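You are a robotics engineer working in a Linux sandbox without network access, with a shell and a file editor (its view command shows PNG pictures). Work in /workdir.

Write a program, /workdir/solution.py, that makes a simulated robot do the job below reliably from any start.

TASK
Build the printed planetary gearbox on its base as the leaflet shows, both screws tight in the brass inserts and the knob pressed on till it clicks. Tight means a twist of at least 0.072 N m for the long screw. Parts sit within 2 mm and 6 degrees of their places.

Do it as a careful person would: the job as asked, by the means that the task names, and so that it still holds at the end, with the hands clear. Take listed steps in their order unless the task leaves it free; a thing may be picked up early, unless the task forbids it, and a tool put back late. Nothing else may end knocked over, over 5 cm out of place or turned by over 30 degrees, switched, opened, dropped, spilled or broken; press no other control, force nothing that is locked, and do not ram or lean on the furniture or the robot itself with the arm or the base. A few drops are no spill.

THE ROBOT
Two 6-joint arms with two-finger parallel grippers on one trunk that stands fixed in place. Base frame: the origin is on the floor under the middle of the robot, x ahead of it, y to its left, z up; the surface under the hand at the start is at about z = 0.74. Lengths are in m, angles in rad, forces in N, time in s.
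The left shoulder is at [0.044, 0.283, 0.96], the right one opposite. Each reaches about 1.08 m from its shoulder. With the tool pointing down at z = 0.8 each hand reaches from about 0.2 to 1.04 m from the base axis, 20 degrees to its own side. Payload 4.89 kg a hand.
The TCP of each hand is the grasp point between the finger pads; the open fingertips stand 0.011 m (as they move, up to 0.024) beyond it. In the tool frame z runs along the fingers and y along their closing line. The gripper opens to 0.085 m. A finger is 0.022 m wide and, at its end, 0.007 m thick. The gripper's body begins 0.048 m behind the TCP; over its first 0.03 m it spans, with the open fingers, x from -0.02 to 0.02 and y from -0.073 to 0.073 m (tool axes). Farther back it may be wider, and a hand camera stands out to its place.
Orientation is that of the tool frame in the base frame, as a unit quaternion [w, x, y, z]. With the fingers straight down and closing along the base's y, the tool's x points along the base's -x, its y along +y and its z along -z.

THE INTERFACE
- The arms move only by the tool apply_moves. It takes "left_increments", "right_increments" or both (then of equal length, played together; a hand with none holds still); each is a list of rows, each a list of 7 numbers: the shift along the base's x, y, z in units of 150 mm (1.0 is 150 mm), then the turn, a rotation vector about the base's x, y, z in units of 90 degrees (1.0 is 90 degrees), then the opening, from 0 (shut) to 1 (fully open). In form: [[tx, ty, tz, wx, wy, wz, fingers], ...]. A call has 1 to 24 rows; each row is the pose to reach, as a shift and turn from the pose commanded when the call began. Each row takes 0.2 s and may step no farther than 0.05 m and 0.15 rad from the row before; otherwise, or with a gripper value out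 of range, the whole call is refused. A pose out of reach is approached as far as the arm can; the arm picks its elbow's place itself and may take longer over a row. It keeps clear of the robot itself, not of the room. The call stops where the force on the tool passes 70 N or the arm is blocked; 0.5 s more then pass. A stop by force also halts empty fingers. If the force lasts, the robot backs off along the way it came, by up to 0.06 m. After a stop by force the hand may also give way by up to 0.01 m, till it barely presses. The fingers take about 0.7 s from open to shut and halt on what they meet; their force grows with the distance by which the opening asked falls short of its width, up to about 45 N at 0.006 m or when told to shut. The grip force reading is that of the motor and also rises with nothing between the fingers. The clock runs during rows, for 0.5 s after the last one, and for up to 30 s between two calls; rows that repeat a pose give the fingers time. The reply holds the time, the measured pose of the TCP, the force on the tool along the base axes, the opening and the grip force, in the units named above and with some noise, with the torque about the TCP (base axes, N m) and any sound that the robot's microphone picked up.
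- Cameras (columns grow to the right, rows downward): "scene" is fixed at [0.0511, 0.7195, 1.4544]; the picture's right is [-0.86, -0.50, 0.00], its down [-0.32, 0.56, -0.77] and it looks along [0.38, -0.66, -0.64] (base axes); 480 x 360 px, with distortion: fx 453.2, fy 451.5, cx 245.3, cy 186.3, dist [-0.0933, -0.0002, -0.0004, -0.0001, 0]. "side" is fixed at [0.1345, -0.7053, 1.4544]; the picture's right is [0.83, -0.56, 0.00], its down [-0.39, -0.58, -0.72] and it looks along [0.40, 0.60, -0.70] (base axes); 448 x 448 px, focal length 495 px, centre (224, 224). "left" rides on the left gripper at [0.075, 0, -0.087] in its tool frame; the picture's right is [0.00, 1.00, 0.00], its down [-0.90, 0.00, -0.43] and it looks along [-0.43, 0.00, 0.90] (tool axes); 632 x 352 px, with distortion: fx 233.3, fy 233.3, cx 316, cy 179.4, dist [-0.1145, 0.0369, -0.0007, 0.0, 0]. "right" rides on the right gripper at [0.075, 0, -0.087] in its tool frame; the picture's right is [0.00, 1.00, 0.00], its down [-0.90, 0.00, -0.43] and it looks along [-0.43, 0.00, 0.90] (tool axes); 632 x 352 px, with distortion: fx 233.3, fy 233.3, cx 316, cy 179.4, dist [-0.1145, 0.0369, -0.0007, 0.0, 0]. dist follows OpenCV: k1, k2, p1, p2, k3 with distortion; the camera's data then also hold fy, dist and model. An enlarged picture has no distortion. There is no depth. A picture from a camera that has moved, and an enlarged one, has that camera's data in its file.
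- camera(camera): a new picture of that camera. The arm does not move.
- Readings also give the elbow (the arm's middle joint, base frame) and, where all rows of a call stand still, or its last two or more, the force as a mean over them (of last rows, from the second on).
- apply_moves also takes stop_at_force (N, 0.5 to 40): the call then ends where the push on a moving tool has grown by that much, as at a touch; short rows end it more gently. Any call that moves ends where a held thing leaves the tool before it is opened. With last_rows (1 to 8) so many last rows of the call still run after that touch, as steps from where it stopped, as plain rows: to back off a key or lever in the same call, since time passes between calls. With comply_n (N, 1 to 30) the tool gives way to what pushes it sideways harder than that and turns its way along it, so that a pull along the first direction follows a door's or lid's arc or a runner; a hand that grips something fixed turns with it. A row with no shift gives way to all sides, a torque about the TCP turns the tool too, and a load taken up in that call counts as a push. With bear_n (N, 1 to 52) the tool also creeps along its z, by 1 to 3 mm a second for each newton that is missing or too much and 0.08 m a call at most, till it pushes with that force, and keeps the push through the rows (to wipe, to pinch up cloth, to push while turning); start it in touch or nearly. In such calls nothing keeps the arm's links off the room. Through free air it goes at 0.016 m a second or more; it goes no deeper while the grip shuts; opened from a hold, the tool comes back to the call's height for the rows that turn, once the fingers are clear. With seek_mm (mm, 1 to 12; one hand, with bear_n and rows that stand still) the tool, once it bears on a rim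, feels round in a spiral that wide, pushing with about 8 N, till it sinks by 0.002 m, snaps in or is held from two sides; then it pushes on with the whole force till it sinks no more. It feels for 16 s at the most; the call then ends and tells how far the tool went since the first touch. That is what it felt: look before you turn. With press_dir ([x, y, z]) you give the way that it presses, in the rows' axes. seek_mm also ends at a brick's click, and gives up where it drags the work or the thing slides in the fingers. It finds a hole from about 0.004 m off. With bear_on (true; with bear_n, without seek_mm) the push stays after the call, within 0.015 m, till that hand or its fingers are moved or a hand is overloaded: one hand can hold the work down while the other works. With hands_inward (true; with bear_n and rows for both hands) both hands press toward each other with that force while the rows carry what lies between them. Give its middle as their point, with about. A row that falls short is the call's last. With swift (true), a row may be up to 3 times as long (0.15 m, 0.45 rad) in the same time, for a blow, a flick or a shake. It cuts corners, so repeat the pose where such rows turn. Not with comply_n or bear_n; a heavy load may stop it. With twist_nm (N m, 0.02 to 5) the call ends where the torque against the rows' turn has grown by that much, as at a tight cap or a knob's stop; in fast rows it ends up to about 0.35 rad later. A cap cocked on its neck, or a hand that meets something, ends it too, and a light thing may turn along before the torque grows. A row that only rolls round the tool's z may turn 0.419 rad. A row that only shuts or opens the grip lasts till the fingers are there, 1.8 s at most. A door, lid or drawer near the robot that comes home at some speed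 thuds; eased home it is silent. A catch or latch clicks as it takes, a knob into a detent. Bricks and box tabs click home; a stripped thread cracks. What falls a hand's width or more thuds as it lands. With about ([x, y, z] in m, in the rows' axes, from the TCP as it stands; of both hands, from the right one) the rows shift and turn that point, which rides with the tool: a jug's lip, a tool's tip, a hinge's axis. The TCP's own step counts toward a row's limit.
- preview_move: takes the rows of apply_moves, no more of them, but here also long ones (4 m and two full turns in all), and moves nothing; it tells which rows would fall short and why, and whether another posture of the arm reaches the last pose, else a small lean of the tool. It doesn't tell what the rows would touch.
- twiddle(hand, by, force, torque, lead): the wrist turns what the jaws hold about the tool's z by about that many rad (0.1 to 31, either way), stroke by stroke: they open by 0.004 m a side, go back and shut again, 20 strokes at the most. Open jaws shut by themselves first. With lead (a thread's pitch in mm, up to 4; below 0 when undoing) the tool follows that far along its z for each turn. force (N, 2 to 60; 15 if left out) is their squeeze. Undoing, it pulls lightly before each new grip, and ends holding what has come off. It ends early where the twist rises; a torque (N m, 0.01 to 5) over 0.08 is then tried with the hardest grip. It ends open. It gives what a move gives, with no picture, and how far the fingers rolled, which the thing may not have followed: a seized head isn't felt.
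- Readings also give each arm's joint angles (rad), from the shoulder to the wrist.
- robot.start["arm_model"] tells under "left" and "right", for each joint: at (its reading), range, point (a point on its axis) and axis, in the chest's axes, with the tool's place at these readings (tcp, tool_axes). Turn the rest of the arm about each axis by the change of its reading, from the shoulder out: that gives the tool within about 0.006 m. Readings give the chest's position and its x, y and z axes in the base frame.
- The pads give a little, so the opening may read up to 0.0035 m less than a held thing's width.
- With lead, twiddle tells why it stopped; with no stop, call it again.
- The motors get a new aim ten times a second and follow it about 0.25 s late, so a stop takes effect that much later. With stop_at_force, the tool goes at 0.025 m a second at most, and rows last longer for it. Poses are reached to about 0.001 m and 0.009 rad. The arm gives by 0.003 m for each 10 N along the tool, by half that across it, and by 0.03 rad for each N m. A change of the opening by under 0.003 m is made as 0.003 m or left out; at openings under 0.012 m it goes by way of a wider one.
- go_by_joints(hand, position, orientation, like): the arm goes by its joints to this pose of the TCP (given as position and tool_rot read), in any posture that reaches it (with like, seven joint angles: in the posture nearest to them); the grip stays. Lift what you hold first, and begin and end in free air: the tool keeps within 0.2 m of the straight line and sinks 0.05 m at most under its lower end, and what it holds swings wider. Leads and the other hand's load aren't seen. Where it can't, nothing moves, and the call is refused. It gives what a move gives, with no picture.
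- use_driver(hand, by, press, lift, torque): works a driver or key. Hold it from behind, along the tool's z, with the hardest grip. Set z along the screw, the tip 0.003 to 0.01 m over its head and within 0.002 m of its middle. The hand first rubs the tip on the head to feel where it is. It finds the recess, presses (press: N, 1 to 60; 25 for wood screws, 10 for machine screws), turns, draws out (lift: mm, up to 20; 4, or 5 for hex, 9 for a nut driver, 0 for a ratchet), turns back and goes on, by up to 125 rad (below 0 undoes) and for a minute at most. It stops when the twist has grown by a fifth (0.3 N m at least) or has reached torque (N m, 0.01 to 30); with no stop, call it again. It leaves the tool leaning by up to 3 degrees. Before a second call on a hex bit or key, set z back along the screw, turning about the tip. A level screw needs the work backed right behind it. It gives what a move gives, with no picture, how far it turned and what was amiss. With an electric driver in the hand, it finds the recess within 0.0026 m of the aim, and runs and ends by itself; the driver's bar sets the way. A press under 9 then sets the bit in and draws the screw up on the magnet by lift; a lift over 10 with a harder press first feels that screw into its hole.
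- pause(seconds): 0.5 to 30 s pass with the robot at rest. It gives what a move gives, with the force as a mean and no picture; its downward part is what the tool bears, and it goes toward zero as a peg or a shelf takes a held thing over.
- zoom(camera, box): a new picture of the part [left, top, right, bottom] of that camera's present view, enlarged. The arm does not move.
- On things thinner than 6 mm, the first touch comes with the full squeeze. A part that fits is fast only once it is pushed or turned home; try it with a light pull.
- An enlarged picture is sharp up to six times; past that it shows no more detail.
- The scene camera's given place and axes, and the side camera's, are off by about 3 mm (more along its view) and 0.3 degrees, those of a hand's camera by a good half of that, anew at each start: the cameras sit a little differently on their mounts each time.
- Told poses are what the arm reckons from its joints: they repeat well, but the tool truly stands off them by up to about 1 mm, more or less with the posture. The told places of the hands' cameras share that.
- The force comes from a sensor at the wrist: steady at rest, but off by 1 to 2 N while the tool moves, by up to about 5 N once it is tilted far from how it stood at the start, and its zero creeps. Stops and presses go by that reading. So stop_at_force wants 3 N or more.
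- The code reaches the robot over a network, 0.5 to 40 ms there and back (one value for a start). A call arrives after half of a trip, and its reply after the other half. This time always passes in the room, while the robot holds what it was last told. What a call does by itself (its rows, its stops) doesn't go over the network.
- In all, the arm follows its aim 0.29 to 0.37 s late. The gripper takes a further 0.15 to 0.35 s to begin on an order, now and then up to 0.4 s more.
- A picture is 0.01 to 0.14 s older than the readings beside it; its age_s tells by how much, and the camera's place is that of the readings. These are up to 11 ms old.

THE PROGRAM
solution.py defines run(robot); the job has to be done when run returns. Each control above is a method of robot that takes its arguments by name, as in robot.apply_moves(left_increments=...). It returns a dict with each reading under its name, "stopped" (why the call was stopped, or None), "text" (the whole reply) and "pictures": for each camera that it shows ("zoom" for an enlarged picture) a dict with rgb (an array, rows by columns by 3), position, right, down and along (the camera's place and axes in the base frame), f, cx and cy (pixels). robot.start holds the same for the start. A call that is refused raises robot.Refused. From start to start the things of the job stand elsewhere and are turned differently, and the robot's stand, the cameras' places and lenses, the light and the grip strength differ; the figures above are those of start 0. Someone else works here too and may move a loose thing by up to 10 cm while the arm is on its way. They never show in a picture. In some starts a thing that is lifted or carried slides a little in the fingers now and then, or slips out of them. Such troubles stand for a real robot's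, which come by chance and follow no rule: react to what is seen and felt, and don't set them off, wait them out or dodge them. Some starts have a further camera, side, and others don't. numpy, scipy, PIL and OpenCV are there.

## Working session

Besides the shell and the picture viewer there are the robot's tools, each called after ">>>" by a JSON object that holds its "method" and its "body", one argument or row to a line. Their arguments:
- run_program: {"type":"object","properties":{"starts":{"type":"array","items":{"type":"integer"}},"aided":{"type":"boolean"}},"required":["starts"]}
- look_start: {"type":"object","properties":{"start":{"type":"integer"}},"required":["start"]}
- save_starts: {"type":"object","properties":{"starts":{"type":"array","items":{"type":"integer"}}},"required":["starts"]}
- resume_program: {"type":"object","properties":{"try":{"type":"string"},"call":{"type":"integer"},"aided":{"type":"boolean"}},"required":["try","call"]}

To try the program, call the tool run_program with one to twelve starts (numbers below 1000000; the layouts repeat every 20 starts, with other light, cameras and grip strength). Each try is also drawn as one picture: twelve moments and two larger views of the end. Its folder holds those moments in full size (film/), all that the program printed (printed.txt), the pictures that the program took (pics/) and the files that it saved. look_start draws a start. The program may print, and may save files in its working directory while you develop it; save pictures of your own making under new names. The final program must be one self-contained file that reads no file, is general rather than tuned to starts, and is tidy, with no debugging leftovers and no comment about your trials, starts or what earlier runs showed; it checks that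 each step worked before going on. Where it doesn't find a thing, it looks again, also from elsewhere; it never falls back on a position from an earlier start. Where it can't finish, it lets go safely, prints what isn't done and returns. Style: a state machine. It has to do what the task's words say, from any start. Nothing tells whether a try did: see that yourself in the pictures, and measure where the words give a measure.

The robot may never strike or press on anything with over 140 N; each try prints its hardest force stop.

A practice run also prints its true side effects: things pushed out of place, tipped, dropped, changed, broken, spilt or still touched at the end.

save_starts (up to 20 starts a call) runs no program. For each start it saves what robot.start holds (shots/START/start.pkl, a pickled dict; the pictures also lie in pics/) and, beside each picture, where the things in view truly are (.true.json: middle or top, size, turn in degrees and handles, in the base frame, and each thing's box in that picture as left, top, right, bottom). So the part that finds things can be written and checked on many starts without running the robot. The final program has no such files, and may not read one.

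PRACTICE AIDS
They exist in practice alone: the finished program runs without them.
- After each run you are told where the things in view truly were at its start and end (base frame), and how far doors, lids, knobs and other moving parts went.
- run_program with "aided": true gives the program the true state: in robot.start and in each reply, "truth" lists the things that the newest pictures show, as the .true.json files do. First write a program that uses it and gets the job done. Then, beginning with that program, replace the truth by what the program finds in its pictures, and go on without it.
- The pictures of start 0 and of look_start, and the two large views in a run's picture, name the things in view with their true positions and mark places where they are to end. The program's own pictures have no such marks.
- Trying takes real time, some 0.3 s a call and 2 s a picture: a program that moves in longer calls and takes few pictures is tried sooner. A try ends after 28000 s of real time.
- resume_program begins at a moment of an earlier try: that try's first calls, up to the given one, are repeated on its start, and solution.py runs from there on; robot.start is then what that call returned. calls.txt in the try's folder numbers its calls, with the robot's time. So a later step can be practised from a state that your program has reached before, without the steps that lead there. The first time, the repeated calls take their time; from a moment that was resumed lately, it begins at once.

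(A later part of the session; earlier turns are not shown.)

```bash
            for start in best_of(kind.shape, views, places, slides, 1.2 * MM, 3):
                other, better = fit(kind.shape, views, start, doubts(1, 4, 0.03, turned), pivot=kind.middle)
                if better > share + 0.08:
                    place, share = other, better
        if share < 0.7 * kind.sure:
            raise Trouble("it is not clear how it sits in the fingers")
        hand.grasp = inverse(hand.tool) @ place

    # ------------------------------------------------------------ building it in

    def seat_of(self, step):
        if step.kind is DRIVER:
            return shift(*self.fixtures[BLOCK].place[:2, 3], TABLE) @ spin(yaw_of(self.part.place))
        x, y = np.multiply(PINS[step.spot] if step.kind is PLANET else step.spot, MM)
        if step.kind is PLANET:
            x, y, _ = carry(inverse(self.base.place) @ self.last(*CARRIERS).place, (x, y, 0))
        return self.base.place @ shift(x, y, step.seat)

    def turns_at(self, step):
        """The poses at its seat that the step's part may take. Gears are turned so that their teeth mesh."""
        seat, kind = self.seat_of(step), step.kind
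        first, pitch = 0, np.pi / 2 if kind.period == np.pi / 2 else np.pi / 24
        if kind in (PLANET, MIDDLE_CARRIER, SUN):
            driven = yaw_of(inverse(self.base.place) @ self.last(*CARRIERS).place)
            first, pitch = (TOOTH / 2 - 2 * driven if kind is PLANET else 4 * driven), TOOTH
        return [seat @ spin(first + angle) for angle in np.arange(0, 2 * np.pi - 1e-6, pitch)]

    def free_width(self):
        return max(self.part.kind.width + 5 * MM, 12.5 * MM)

    def best_goal(self, goals, slack, extra_cost):
        """Of poses for the held part the one that suits the hand best: cost, pose, and how early to let go."""
        hand, heights, best = self.hand, self.heights(), (np.inf, None, 0)
        for goal, early in itertools.product(goals, np.linspace(0, slack, 6)):
            tool = shift(z=early) @ goal @ inverse(hand.grasp)
            cost = 0.5 * abs(hand.heading(tool) + 0.3 * hand.side) + 6 * early / slack + extra_cost(goal)
            if cost < best[0] and hand.reaches(tool) and hand.reaches(shift(z=0.1) @ tool):
                cost += cramp(self.room.clearance(heights, hand.body(shift(z=0.5 * MM) @ tool, self.free_width())))
                best = min(best, (cost, goal, early), key=lambda option: option[0])
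        return best

    def awkwardness(self, goal):
        """The middle carrier's pins are kept away from the dowels; the driver goes back as it stood."""
        if self.part.kind is MIDDLE_CARRIER:
            return 8 * abs(wrap(yaw_of(inverse(self.base.place) @ goal) - np.pi / 4 - np.pi / 6, np.pi / 3))
        if self.part.kind is DRIVER:
            return 10 * abs(yaw_of(inverse(self.part.place) @ goal))
        return 0

    def hover_over(self, goal, height):
        """Holds the part above a pose, so far back that the camera sees both."""
        hand = self.hand
        back = min(self.part.kind.width / 2 + 11 * MM, 0.04)
        self.travel(hand, self.clear_above(hand, shift(z=height) @ goal @ inverse(hand.grasp) @ shift(-back)))
        self.measure_grasp()

    def measure_carrier(self, view):
        top, count = self.last(*CARRIERS), self.step.spot
        shape = top.kind.shape
        for pin in range(count):
            shape = shape.plus(PLANET.shape, np.r_[PINS[pin], 0] * MM + UP * (top.kind.height - 11 * MM))
        top.place, _ = locate(top.kind, [view], top.place, doubts(2, 0.1, 0.002, 0.5), 2 * MM, shape)
        for pin in range(count):
            self.built[pin - count].place = self.seat_of(STEPS[self.index - count + pin])

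    def dowel_drift(self, view):
        """How far the dowels' tops stand from where they would if the dowels did not lean in their holes."""
        view.blinds += [thing.blind for thing in (self.base, *self.built) if thing.kind in (BASE, RING)]
        drifts = []
        for dowel in (thing for thing in self.built if thing.kind is DOWEL):
            place, share = fit(DOWEL.shape, [view], dowel.place, doubts(0.1, 0.3, 0.02), pivot=UP * 0.01)
            drifts.append((carry(place, UP * DOWEL.height) - dowel.top) * (1, 1, 0) * (share > 0.4))
        return np.mean(drifts, axis=0)

    def carry(self):
        hand, step, kind = self.hand, self.step, self.part.kind
        leaning = np.arccos(np.clip(-hand.grasp[2, 2], -1, 1))
        if kind is DRIVER and leaning < 0.12 and len(self.tight) < len(INSERTS):
            return "drive" if self.steadying else "steady"
        cost, self.goal, self.early = self.best_goal(self.turns_at(step), 0.85 * step.slack, self.awkwardness)
        if kind.stands and leaning > 0.1 and (cost > 25 or (kind.teeth and leaning > 0.6)):
            return "set_down"
        if self.goal is None:
            raise Trouble("the hand does not reach its place")
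        self.hover_over(self.goal, step.entry + 0.045)
        drift = np.zeros(3)
        if kind is DRIVER:
            block = self.fixtures[BLOCK]
            place, share = locate(BLOCK, [hand.look(block.top, 0.1)], block.place, doubts(3, 0.1, 0, 0.03), 8 * MM)
            if share < BLOCK.sure:
                raise Trouble("the block is not where it was")
            block.place = place
        else:
            view = self.measure_stack(hand)
            if kind is PLANET:
                self.measure_carrier(view)
            elif kind in (RING, COVER):
                drift = self.dowel_drift(view)
        self.goal = min(self.turns_at(step), key=lambda goal: np.linalg.norm(goal - self.goal))
        self.entrance = shift(*drift[:2], step.entry + 3 * MM) @ self.goal
        return "insert"

    def wiggle(self, home, radius, phase):
        """Feels about for the way in, leaning lightly on what is in the way."""
        hand = self.hand
        press = shift(z=hand.tool[2, 3] - 1.0 * MM - home[2, 3]) @ home
        pivot = pose((press @ hand.grasp)[:3, 3])
        hand.play([shift(*(radius * np.sin(t / 2) * np.array([np.cos(2 * t + phase), np.sin(2 * t + phase)])))
                   @ pivot @ spin(self.step.twist * np.sin(t)) @ inverse(pivot) @ press
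                   for t in np.linspace(0, 2 * np.pi, 24)])

    def insert(self):
        hand, step = self.hand, self.step
        above = self.entrance @ inverse(hand.grasp)
        if not hand.go(above, step=0.01, stop_at_force=5):
            raise Trouble("it met something on the way down")
        hand.settle(above, hand.grasp[:3, 3], 0.35 * MM)
        depth = self.early - (5 * MM if self.early == 0 or step.press else 2 * MM)
        home = shift(*(hand.aim - above)[:2, 3], depth) @ self.goal @ inverse(hand.grasp)
        enough = step.slack if step.press else min(step.slack, self.early + 1.3 * MM)
        for attempt in range(5):
            hand.go(home, step=1.5 * MM, stop_at_force=5)
            if (hand.held - self.goal)[2, 3] < enough:
                return "release"
            if step.kind is BEARING and attempt == 2:
                hand.bear(8, 4, seek_mm=2)
                hand.go(hand.tool)
            elif attempt < 4:
                self.wiggle(home, (0.6 + 0.4 * attempt) * MM, 2 * attempt + self.troubles)
        raise Trouble("it does not go in")

    def let_go(self):
        hand = self.hand
        hand.load = hand.grasp = None
        hand.set_fingers(self.free_width())
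        hand.rise(0.03, 8 * MM)

    def release(self):
        self.part.place = self.goal
        self.let_go()
        return "press" if self.step.press else "check"

    def press(self):
        hand, part = self.hand, self.part
        down = pointing_down(part.top + UP * tip_length(12.5 * MM), hand.heading(hand.aim))
        hand.opening = 12.5 * MM
        hand.go(shift(z=0.03) @ down, shift(z=8 * MM) @ down, step=8 * MM)
        hand.go(shift(z=-5 * MM) @ down, step=1.5 * MM, stop_at_force=5)
        hand.bear(self.step.press)
        if part.kind is KNOB and not hand.heard:
            hand.bear(50)
        hand.go(shift(z=0.03) @ down, step=0.01)
        return "check"

    def check(self):
        """Makes sure that the part is home, from a second side too if the first look leaves a doubt."""
        hand, part, kind = self.hand, self.part, self.part.kind
        blinds = [thing.blind for thing in (self.base, *self.built, self.fixtures[BLOCK])]
        span, doubt = kind.width * 1.3 + 0.03, doubts(0.3, 3, 0.02, 0.3 if kind.period else 0)
        hand.rise(0.03)
        views = [hand.look(part.top, span, blinds)]
        for yaw in (0.8, -0.8, None):
            place, share = locate(kind, views, part.place, doubt, 2 * MM)
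            is_home = share > 0.6 * kind.sure and abs((place - part.place)[2, 3]) < 1.6 * MM and tilt_of(place) < 0.07
            if is_home or yaw is None:
                break
            views.append(self.look_at(part.top, yaw, span, 0.0, blinds))
            doubt[:2] = 1 * MM
        if not is_home:
            part.lost = True
            raise Trouble("it does not sit in its place")
        if kind in CARRIERS:
            part.place = upright(place)
        if kind is DRIVER and len(self.tight) < len(INSERTS):
            return "choose"
        if kind is not DRIVER:
            self.loose.remove(part)
            self.built.append(part)
        self.index, self.troubles, self.failed, hand.heard = self.index + 1, 0, [], ""
        return "choose"

    def set_down(self):
        """Puts the part on a free spot of the table, as upright as the hand can, to be gripped anew."""
        hand, part = self.hand, self.part
        spot = self.room.free_spot(self.heights(), (0.42, 0.1 * hand.side))
        frame = hand.grasp @ spin(np.arctan2(-hand.grasp[1, 0], hand.grasp[1, 1]))
        leaning = np.arctan2(-frame[2, 0], -frame[2, 2])
        goals = [shift(*spot[:2]) @ spin(yaw) @ lean(tilt * np.sign(leaning)) @ inverse(frame) @ hand.grasp
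                 for tilt in np.arange(0, abs(leaning) + 0.01, 0.15) for yaw in np.arange(12) * np.pi / 6]
        goals = [shift(z=TABLE - carry(goal, part.kind.hull)[:, 2].min()) @ goal for goal in goals]
        _, goal, early = self.best_goal(goals, 5 * MM, lambda goal: 9 * tilt_of(goal))
        if goal is None:
            raise Trouble("there is no place to put it down")
        self.travel(hand, self.clear_above(hand, shift(z=0.02) @ goal @ inverse(hand.grasp)))
        hand.go(shift(z=early - 2 * MM) @ goal @ inverse(hand.grasp), step=2 * MM, stop_at_force=4)
        part.place, part.lost = goal, True
        self.let_go()
        return "search"

    # ------------------------------------------------------------ tightening

    def steady(self):
        """Stands the left hand's fingertips on the base plate, so that the driver cannot spin the gearbox."""
        hand, heights, options = self.left, self.heights(), []
        toward = unit((hand.shoulder - self.base.top) * (1, 1, 0) + (0, 0.3, 0))
        for quarter, angle in itertools.product(range(4), (0.6, 0.75, 0.5)):
            out, width = ((0.055, 0.044), (0.039, 0.074))[quarter % 2]
            side = self.base.place @ spin(quarter * np.pi / 2)
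            tool = side @ shift(-out, 0, 0.01) @ lean(-angle) @ DOWN @ shift(-0.011, 0, -tip_length(width))
            if hand.reaches(tool) and hand.reaches(shift(z=0.1) @ tool):
                cost = cramp(self.room.clearance(heights, hand.body(shift(z=2 * MM) @ tool, width)))
                cost += 4 * side[:3, 0] @ toward + 3 * abs(angle - 0.6)
                cost += 6 * sum(np.linalg.norm(tool - other) < 0.5 for other in self.failed)
                options.append((cost, inverse(self.base.place) @ tool, width))
        if not options:
            raise Trouble("the left hand cannot hold the base")
        _, stance, hand.opening = min(options, key=lambda option: option[0])
        self.steadying = True
        self.failed.append(self.base.place @ stance)
        self.travel(hand, self.clear_above(hand, shift(z=0.06) @ self.base.place @ stance @ shift(z=-0.05)))
        self.measure_stack(hand)
        tool = self.base.place @ stance
        hand.go(shift(z=0.01) @ tool @ shift(z=-0.05), shift(z=0.01) @ tool, step=0.01, stop_at_force=6)
        hand.go(shift(z=-5 * MM) @ tool, step=2 * MM, stop_at_force=5)
        if np.linalg.norm((hand.tool - tool)[:3, 3]) > 4 * MM:
            raise Trouble("the left hand did not get to the base plate")
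        hand.bear(22, bear_on=True)
        return "drive"

    def stop_steadying(self):
        if self.steadying:
            hand = self.left
            hand.go(shift(z=0.01) @ hand.tool, shift(z=0.05) @ hand.tool @ shift(z=-0.06), step=0.01)
            self.park(hand)
            self.steadying = False

    def drive(self):
        hand = self.right
        screw = next(thing for thing in self.built if thing.kind is SCREW and thing not in self.tight)
        wanted = pointing_down((0, 0, 0), np.pi / 2 * np.sign(hand.heading(hand.aim))) @ hand.grasp
        bearing = spin(yaw_of(wanted)) @ pose(-BIT)
        self.hover_over(pose(screw.top) @ bearing, 0.03)
        self.measure_stack(hand)
        place, share = locate(SCREW, [hand.look(screw.top, 0.05)], screw.place, doubts(1, 0.3), 2 * MM, SCREW_HEAD)
        head = carry(place, UP * SCREW.height) if share > SCREW.sure else screw.top
        above = pose(head + UP * 6 * MM) @ bearing @ inverse(hand.grasp)
        hand.go(shift(z=0.02) @ above, above, step=0.01)
        hand.settle(above, carry(hand.grasp, BIT), 0.4 * MM)
        reply = self.robot.use_driver(hand=hand.name, by=60, press=14, lift=4, torque=0.3)
        hand.read(reply)
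        hand.aim = hand.tool
        hand.rise(0.03, 0.01)
        self.tight.append(screw)
        screw.place = shift(z=-4 * MM) @ screw.place
        if len(self.tight) == len(INSERTS):
            self.stop_steadying()
        return "carry"

    # ------------------------------------------------------------ when things go wrong, and the end

    def recover(self):
        hand = self.hand
        if self.first_survey is None:
            return "survey"
        if not hand.load and hand.opening < self.grip_width(self.step.kind):
            hand.set_fingers(self.grip_width(self.step.kind))
        if hand.load:
            hand.rise(max(self.step.entry + 5 * MM + self.step.seat + TABLE - hand.held[2, 3], 0), 4 * MM)
        else:
            hand.go(hand.aim @ shift(z=-0.04), step=0.01)
        self.stop_steadying()
        if self.base.lost:
            self.find_stack()
        if hand.load:
            return "set_down" if self.troubles % 3 == 0 and hand.load.kind.stands else "carry"
        return "choose"

    def give_up(self):
        if self.troubles < PATIENCE + 2:
            self.stop_steadying()
            if self.hand.load:
                self.set_down()
        return "finish" if self.troubles < PATIENCE + 4 else "report"

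    def finish(self):
        self.park(self.hand)
        return "report"

    def report(self):
        left = [step.name for step in STEPS[self.index:]]
        print("Not done: " + "; ".join(left) if left else "The gearbox is built.")


def run(robot):
    Builder(robot).run()
E
python - <<'E'
def sub(f,a,b):
    s=open(f).read(); assert s.count(a)==1,(f,a,s.count(a)); open(f,'w').write(s.replace(a,b))
sub('src/g_room.py','''    def heights(self, things):
        heights = self.other.copy()
''','''    def heights(self, things, known_only=False):
        heights = self.other * (not known_only)
''')
sub('src/f_hand.py','''        return View(picture["pictures"]["zoom"], self.mount, [(finger_shape(self.width), self.tool), *blinds])''','''        blinds = [(finger_shape(self.width), self.tool), *blinds]
        return View(picture["pictures"]["zoom"], self.mount, blinds)''')
sub('src/i_bench.py','''        view = hand.look(self.stack_top(), 0.1)
''','''        view = hand.look_past(self.stack_top(), 0.1)
''')
sub('src/j_build.py','[hand.look(block.top, 0.1)]','[hand.look_past(block.top, 0.1)]')
sub('src/j_build.py','[hand.look(screw.top, 0.05)]','[hand.look_past(screw.top, 0.05)]')
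s=open('src/f_hand.py').read().rstrip('\n')+'''

    def look_past(self, point, span):
        """An enlarged picture of something beyond the thing that is held."""
        return self.look(point, span, [(self.load.kind.shape, self.held)] if self.load else [])


'''
open('src/f_hand.py','w').write(s)
sub('src/d_view.py','''"""A gear's pose, turned so that its x axis runs through a tooth, and how plainly the teeth show."""''','''"""A gear's pose, turned so that its x axis runs through a tooth."""''')
sub('src/d_view.py','return place @ spin(phase), ridge.max() - np.median(ridge)','return place @ spin(phase)')
E
python -c "
import sys; sys.path.insert(0,'dev'); import dv"; wc -l dev/_all.py
```

```text
1689 dev/_all.py
```

```bash
cd /workdir && ls && wc -l src/*.py
```

```text
dev
pics
runs
shots
solution.py
src
start0
tools
v
   88 src/a_head.py
  103 src/b_shape.py
  101 src/c_kinds.py
  242 src/d_view.py
  120 src/e_survey.py
  185 src/f_hand.py
   83 src/g_room.py
   40 src/h_steps.py
  231 src/i_bench.py
  496 src/j_build.py
 1689 total
```

```bash
cd /workdir && cat src/a_head.py src/b_shape.py src/c_kinds.py
```

```text
"""Builds the printed planetary gearbox on its base, in the order of the leaflet.

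Things are found by their colours in a survey of the table and then measured by fitting
their edges in enlarged pictures. A state machine takes each part through
FIND, PICK, CARRY, FIT and CHECK, and goes back to an earlier state where one fails.
"""
import itertools

import cv2
import numpy as np
from scipy.optimize import least_squares
from scipy.spatial.transform import Rotation

MM = 0.001
TABLE = 0.74
UP = np.array([0.0, 0.0, 1.0])


# ---------------------------------------------------------------- poses

def turn(vector):
    return Rotation.from_rotvec(vector).as_matrix()


def turn_vector(matrix):
    return Rotation.from_matrix(matrix[:3, :3]).as_rotvec()


def pose(position=(0, 0, 0), rotation=np.eye(3)):
    matrix = np.eye(4)
    matrix[:3, :3], matrix[:3, 3] = rotation, position
    return matrix


def spin(angle):
    return pose(rotation=turn(UP * angle))


def lean(angle):
    return pose(rotation=turn([0, angle, 0]))


def shift(x=0.0, y=0.0, z=0.0):
    return pose((x, y, z))


def inverse(matrix):
    return np.linalg.inv(matrix)


def carry(matrix, points):
    return np.asarray(points) @ matrix[:3, :3].T + matrix[:3, 3]


def unit(vectors):
    return vectors / (np.linalg.norm(vectors, axis=-1, keepdims=True) + 1e-12)


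def wrap(angle, period=2 * np.pi):
    return (angle + period / 2) % period - period / 2


def swing(axis):
    """The shortest turn that takes the vertical to this axis, as a rotation vector."""
    side = np.cross(UP, axis)
    if np.linalg.norm(side) < 1e-9:
        side = np.array([1e-9, 0, 0])
    return unit(side) * np.arccos(np.clip(axis[2], -1, 1))


def tilt_of(matrix):
    return np.arccos(np.clip(matrix[2, 2], -1, 1))


def yaw_of(matrix):
    level = turn(-swing(matrix[:3, 2])) @ matrix[:3, :3]
    return np.arctan2(level[1, 0], level[0, 0])


def upright(matrix):
    return pose(matrix[:3, 3]) @ spin(yaw_of(matrix))


def apart(a, b):
    """The level distance between two poses."""
    return np.linalg.norm(a[:2, 3] - b[:2, 3])


# ---------------------------------------------------------------- shapes

# How the inside of an edge differs from its outside, as weights on red, green and blue.
ANY = (0, 0, 0)
DARKER = (-0.33, -0.33, -0.33)
LIGHTER = (0.33, 0.33, 0.33)
YELLOWER = (0.6, 0.2, -0.8)
REDDER = (0.7, -0.7, 0)
BLUER = (-0.7, 0, 0.7)


class Shape:
    """The edges that a thing shows and the solids that it fills. Sizes are given in mm."""

    def __init__(self):
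        self.lines = np.zeros((0, 12))  # point, tangent, outward direction, look
        self.sides = []                 # cylinders whose outline depends on the view
        self.solids = []                # middle, half sizes, whether round

    def _add(self, points, tangents, outward, look):
        rows = np.hstack(np.broadcast_arrays(points * MM, tangents, outward, np.array(look, float)))
        self.lines = np.vstack([self.lines, rows])
        return self

    def rim(self, radius, z, look=ANY, at=((0, 0),)):
        count = int(np.clip(4 * radius + 6, 12, 56))
        angle = (np.arange(count) + 0.5) * 2 * np.pi / count
        out = np.column_stack([np.cos(angle), np.sin(angle), 0 * angle])
        for x, y in at:
            self._add(out * radius + (x, y, z), np.cross(UP, out), out, look)
        return self

    def outline(self, half_x, half_y, z, look=ANY, at=(0, 0)):
        half = np.array([half_x, half_y, 0])
        for out in np.array([[1.0, 0, 0], [-1, 0, 0], [0, 1, 0], [0, -1, 0]]):
            along = np.cross(UP, out)
            length = abs(along @ half) - min(4, min(half_x, half_y) / 3)
            steps = np.linspace(-length, length, int(np.clip(length / 2, 4, 14)))[:, None]
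            self._add(out * half + along * steps + (*at, z), along, out, look)
        return self

    def cylinder(self, radius, low, high, look=None, at=((0, 0),)):
        for x, y in at:
            middle = np.array([x, y, (low + high) / 2]) * MM
            half = np.array([radius, radius, (high - low) / 2]) * MM
            self.solids.append((middle, half, True))
            if look is not None:
                self.sides.append((middle, half, look))
        return self

    def box(self, half_x, half_y, low, high, at=(0, 0)):
        self.solids.append((np.array([*at, (low + high) / 2]) * MM,
                            np.array([half_x, half_y, (high - low) / 2]) * MM, False))
        return self

    def plus(self, other, offset):
        """This shape joined with another one that is shifted by the offset (m)."""
        both = Shape()
        both.lines = np.vstack([self.lines, other.lines + np.r_[offset, np.zeros(9)]])
        both.sides = self.sides + [(middle + offset, *rest) for middle, *rest in other.sides]
        both.solids = self.solids + [(middle + offset, *rest) for middle, *rest in other.solids]
        return both

    def edges(self, eye):
        """The edge rows that can be seen from a point given in the shape's frame."""
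        rows = [self.lines]
        for middle, half, look in self.sides:
            sight = (eye - middle) * (1, 1, 0)
            if np.linalg.norm(sight) < half[0] + 0.15 * abs(eye[2] - middle[2]):
                continue
            steps = np.linspace(-1, 1, int(np.clip(half[2] / MM, 3, 20))) * (half[2] - 1.2 * MM)
            angle = np.arccos(half[0] / np.linalg.norm(sight))
            for side in (-angle, angle):
                out = turn(UP * side) @ unit(sight)
                points = middle + out * half[0] + steps[:, None] * UP
                rows.append(np.hstack(np.broadcast_arrays(points, UP, out, np.array(look, float))))
        rows = np.vstack(rows)
        return rows[~self.hides(rows[:, :3], eye)]

    def hides(self, points, eye, grow=-0.2 * MM):
        hidden = np.zeros(len(points), bool)
        ray = eye - points + 1e-12
        for middle, half, is_round in self.solids:
            start, half = points - middle, half + grow
            ends = np.sort([(-half - start) / ray, (half - start) / ray], axis=0)
            if is_round:
                a, b = (ray[:, :2] ** 2).sum(1), (ray[:, :2] * start[:, :2]).sum(1)
                square = b * b - a * ((start[:, :2] ** 2).sum(1) - half[0] ** 2)
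                root = np.sqrt(np.maximum(square, 0))
                ends[:, :, 0] = ends[:, :, 1] = (-b - root) / a, (-b + root) / a
            hidden |= np.maximum(ends[0].max(1), 0) < np.minimum(ends[1].min(1), 1)
        return hidden

    def hulls(self):
        """Points that span each solid."""
        angle = np.arange(12) * np.pi / 6
        disc = np.column_stack([np.cos(angle), np.sin(angle)])
        square = np.array([[1, 1], [1, -1], [-1, -1], [-1, 1]])
        return [middle + half * np.array([(x, y, z) for z in (-1, 1)
                                          for x, y in (disc if is_round else square)])
                for middle, half, is_round in self.solids]


# ---------------------------------------------------------------- the things of the kit

PINS = [(15 * np.cos(a), 15 * np.sin(a)) for a in np.arange(3) * 2 * np.pi / 3]
INSERTS = [(-22.5, 22.5), (22.5, -22.5)]
DOWEL_HOLES = [(22.5, 22.5), (-22.5, -22.5)]
CORNERS = INSERTS + DOWEL_HOLES
RACK_SLOTS = [-52.5, -17.5, 17.5, 52.5]
BOARD_PEGS = [(x, y) for x in (-20, 22, 64) for y in (-28, 28)]


class Kind:
    """A sort of thing. Its frame has the origin at its lower end and z up, as it is built in. Sizes in mm.

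    mark: height and rings (colour, inner and outer radius, weight) by which it is spotted
    period: the turn after which it looks the same, 0 if it is round
    width, middle: size and height of the section that is gripped; tips: where the fingertips reach to
    rests: tilt (degrees) and height of the ground under it, for the ways in which it is laid out
    falls: tilts at which it may lie after a fall
    sure: the share of its edges that must agree with a picture
    teeth: the height of a gear's upper face
    """

    def __init__(self, name, shape, mark=None, period=0.0, width=0.0, middle=0.0, tips=0.0,
                 rests=((0, 0),), falls=(), either_way=False, sure=0.5, teeth=0.0):
        self.name, self.shape, self.mark, self.period = name, shape, mark, period
        self.width, self.middle, self.tips = width * MM, UP * middle * MM, tips * MM
        self.rests, self.falls, self.either_way, self.sure, self.teeth = rests, falls, either_way, sure, teeth
        self.hull = np.vstack(shape.hulls())
        self.height = self.hull[:, 2].max()
        self.size = np.ptp(self.hull, axis=0).max()
        self.stands = self.height < 0.05


def carrier(stem, low):
    shape = Shape().cylinder(stem, 0, low).cylinder(20, low + 0.65, low + 7.35, ANY)
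    shape.rim(20, low + 7.35).rim(20, low + 0.65).cylinder(2.45, low + 8, low + 17.7, ANY, PINS)
    return shape.rim(1.55, low + 19, ANY, PINS).rim(2.45, low + 17.7, ANY, PINS)


def square(high):
    shape = Shape().box(29.05, 29.05, 0, high).outline(29.05, 29.05, high).outline(29.05, 29.05, 0)
    return shape.rim(2.72, high, DARKER, CORNERS).rim(2.72, 0, DARKER, CORNERS)


BASE = Kind("base", Shape().box(60, 45, 0, 10).box(29, 29, 10, 30).outline(59.5, 44.5, 9.5)
            .rim(3.2, 10, DARKER, [(x, y) for x in (-50, 50) for y in (-35, 35)])
            .outline(29.05, 29.05, 30).rim(11.12, 30, DARKER).rim(4.5, 30, YELLOWER, INSERTS)
            .rim(2.26, 30, DARKER, INSERTS).rim(2.6, 30, DARKER, DOWEL_HOLES),
            (30, [("grey", 13, 26, 0.6), ("table", 30, 42, -1), ("light", 13, 20, 0.6), ("light", 0, 9, -0.6)]),
            np.pi, sure=0.3)
BEARING = Kind("bearing", Shape().cylinder(11, 0, 7, ANY).rim(3.97, 7).rim(5.97, 7, LIGHTER).rim(9.38, 7, DARKER)
               .rim(11, 7).rim(11, 0).rim(3.97, 0).rim(5.97, 0, LIGHTER).rim(9.38, 0, DARKER),
               (20, [("dim", 6.5, 9, 1), ("dim", 12, 16, -1), ("dim", 3.5, 5.5, -0.3)]),
               width=22, middle=5, tips=1.8, rests=[(0, 13), (0, 0), (0, 6)], falls=(18, 35, 65, 90),
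               either_way=True)
OUTPUT_CARRIER = Kind("output carrier", carrier(3.95, 16), (22, [("red", 0, 14, 1)]), 2 * np.pi / 3,
                      width=40, middle=20, tips=15.5, rests=[(0, 0), (45, 0)], falls=(25, 90, 120, 180), sure=0.4)
MIDDLE_CARRIER = Kind("middle carrier", carrier(8.6, 13), (20, [("teal", 0, 14, 1)]), 2 * np.pi / 3,
                      width=40, middle=17, tips=14.5, rests=[(0, 0), (49, 0)], falls=(25, 90, 120, 180), sure=0.4)
PLANET = Kind("planet", Shape().cylinder(6, 0, 12).cylinder(8.5, 2, 10, YELLOWER).rim(2.59, 12, DARKER)
              .rim(6.03, 12, LIGHTER).rim(2.59, 0, DARKER).rim(6.03, 0, LIGHTER),
              (13, [("yellow", 3, 7, 1), ("yellow", 12, 16, -1)]),
              width=17, middle=7, tips=3, rests=[(0, 0), (0, 6)], falls=(15, 30, 50, 70, 90),
              either_way=True, teeth=12)
RING = Kind("ring", square(24).rim(23.9, 24, DARKER).rim(23.9, 0, DARKER),
            (24, [("orange", 25, 29, 1), ("orange", 38, 44, -1)]), np.pi / 2,
            width=58, middle=15, tips=8, falls=(12, 30, 90), either_way=True)
SUN = Kind("sun gear", Shape().cylinder(8.6, 0, 10).cylinder(3.95, 13, 40.7, ANY).rim(2.8, 42)
           .rim(3.95, 40.7).rim(5.9, 11.6),
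           (11, [("pale", 0, 7, 1), ("table", 13, 18, 0.7), ("all", 13, 18, -0.7)]),
           width=8, middle=30, tips=20, falls=(25, 70, 85, 98), sure=0.35, teeth=12)
COVER = Kind("cover", square(8).rim(11.16, 8, DARKER).rim(4.4, 4).rim(4.4, 0),
             (18, [("grey", 12, 26, 1), ("table", 38, 44, 0.3), ("all", 38, 44, -0.3)]), np.pi / 2,
             width=58, middle=4, tips=0.8, rests=[(0, 10), (0, 0)], falls=(12, 28, 180))
KNOB = Kind("knob", Shape().cylinder(9, 0, 11).cylinder(17, 11.1, 21.05, DARKER).rim(17, 21.05, DARKER)
            .rim(17, 11.1, DARKER),
            (20, [("black", 0, 14, 1), ("black", 21, 26, -1)]),
            width=34, middle=16, tips=10.5, falls=(25, 54, 90, 180), sure=0.35)
DOWEL = Kind("dowel", Shape().cylinder(2.5, 3, 75, ANY).rim(1.4, 78).rim(2.5, 75).rim(1.4, 0),
             width=5, middle=65, tips=52, falls=(72, 81, 90), either_way=True, sure=0.3)
SCREW = Kind("screw", Shape().cylinder(2.5, 1, 61, ANY).cylinder(4.5, 61, 64, ANY).rim(4.5, 64)
             .rim(4.5, 61).rim(3.6, 65).rim(1.7, 0),
             width=9, middle=62.5, tips=58, falls=(70, 79, 88, 97, 106), sure=0.3)
DRIVER = Kind("driver", Shape().box(21, 21, 112, 222).box(16, 16, 222, 226).cylinder(14, 90, 112)
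              .cylinder(3.0, 9, 90, ANY).rim(3.0, 9).outline(20.5, 20.5, 222, BLUER)
              .outline(5.1, 1.15, 226, LIGHTER).outline(1.15, 5.1, 226, LIGHTER),
              (226, [("blue", 7, 18, 1), ("blue", 0, 2, -0.5)]), np.pi / 2,
              width=42, middle=200, tips=180, rests=[(0, 9)], falls=(80, 90), sure=0.3)
BLOCK = Kind("block", Shape().box(52.5, 35, 0, 70).outline(52.5, 35, 70, REDDER).rim(5, 70, DARKER),
             period=np.pi, sure=0.3)
RACK = Kind("rack", Shape().box(67.5, 12, 0, 36).outline(67.5, 12.1, 36, LIGHTER)
            .box(27, 22, 0, 22, (-40.4, -50)).outline(27, 22, 22, LIGHTER, (-40.4, -50))
            .rim(4, 22, DARKER, [(-40.4, -50)]).box(50, 23, 0, 12, (38, -50))
            .rim(9.05, 12, DARKER, [(12.5, -50), (62.5, -50)]).box(79, 45, 0, 6, (9, -30)),
            (22, [("light", 0, 3, -0.6), ("light", 6, 10, 0.6), ("wood", 7, 18, 0.6), ("all", 7, 18, -0.6)],
             (-40.4, -50)), 2 * np.pi)
BOARD = Kind("board", Shape().box(85, 50, 0, 6).outline(85, 50, 6, REDDER)
             .cylinder(2.5, 6, 14, at=BOARD_PEGS).cylinder(8, 6, 13, at=[(-62, -28), (-62, 28)])
             .cylinder(3.5, 13, 18, at=[(-62, -28), (-62, 28)]), period=2 * np.pi, sure=0.3)
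```

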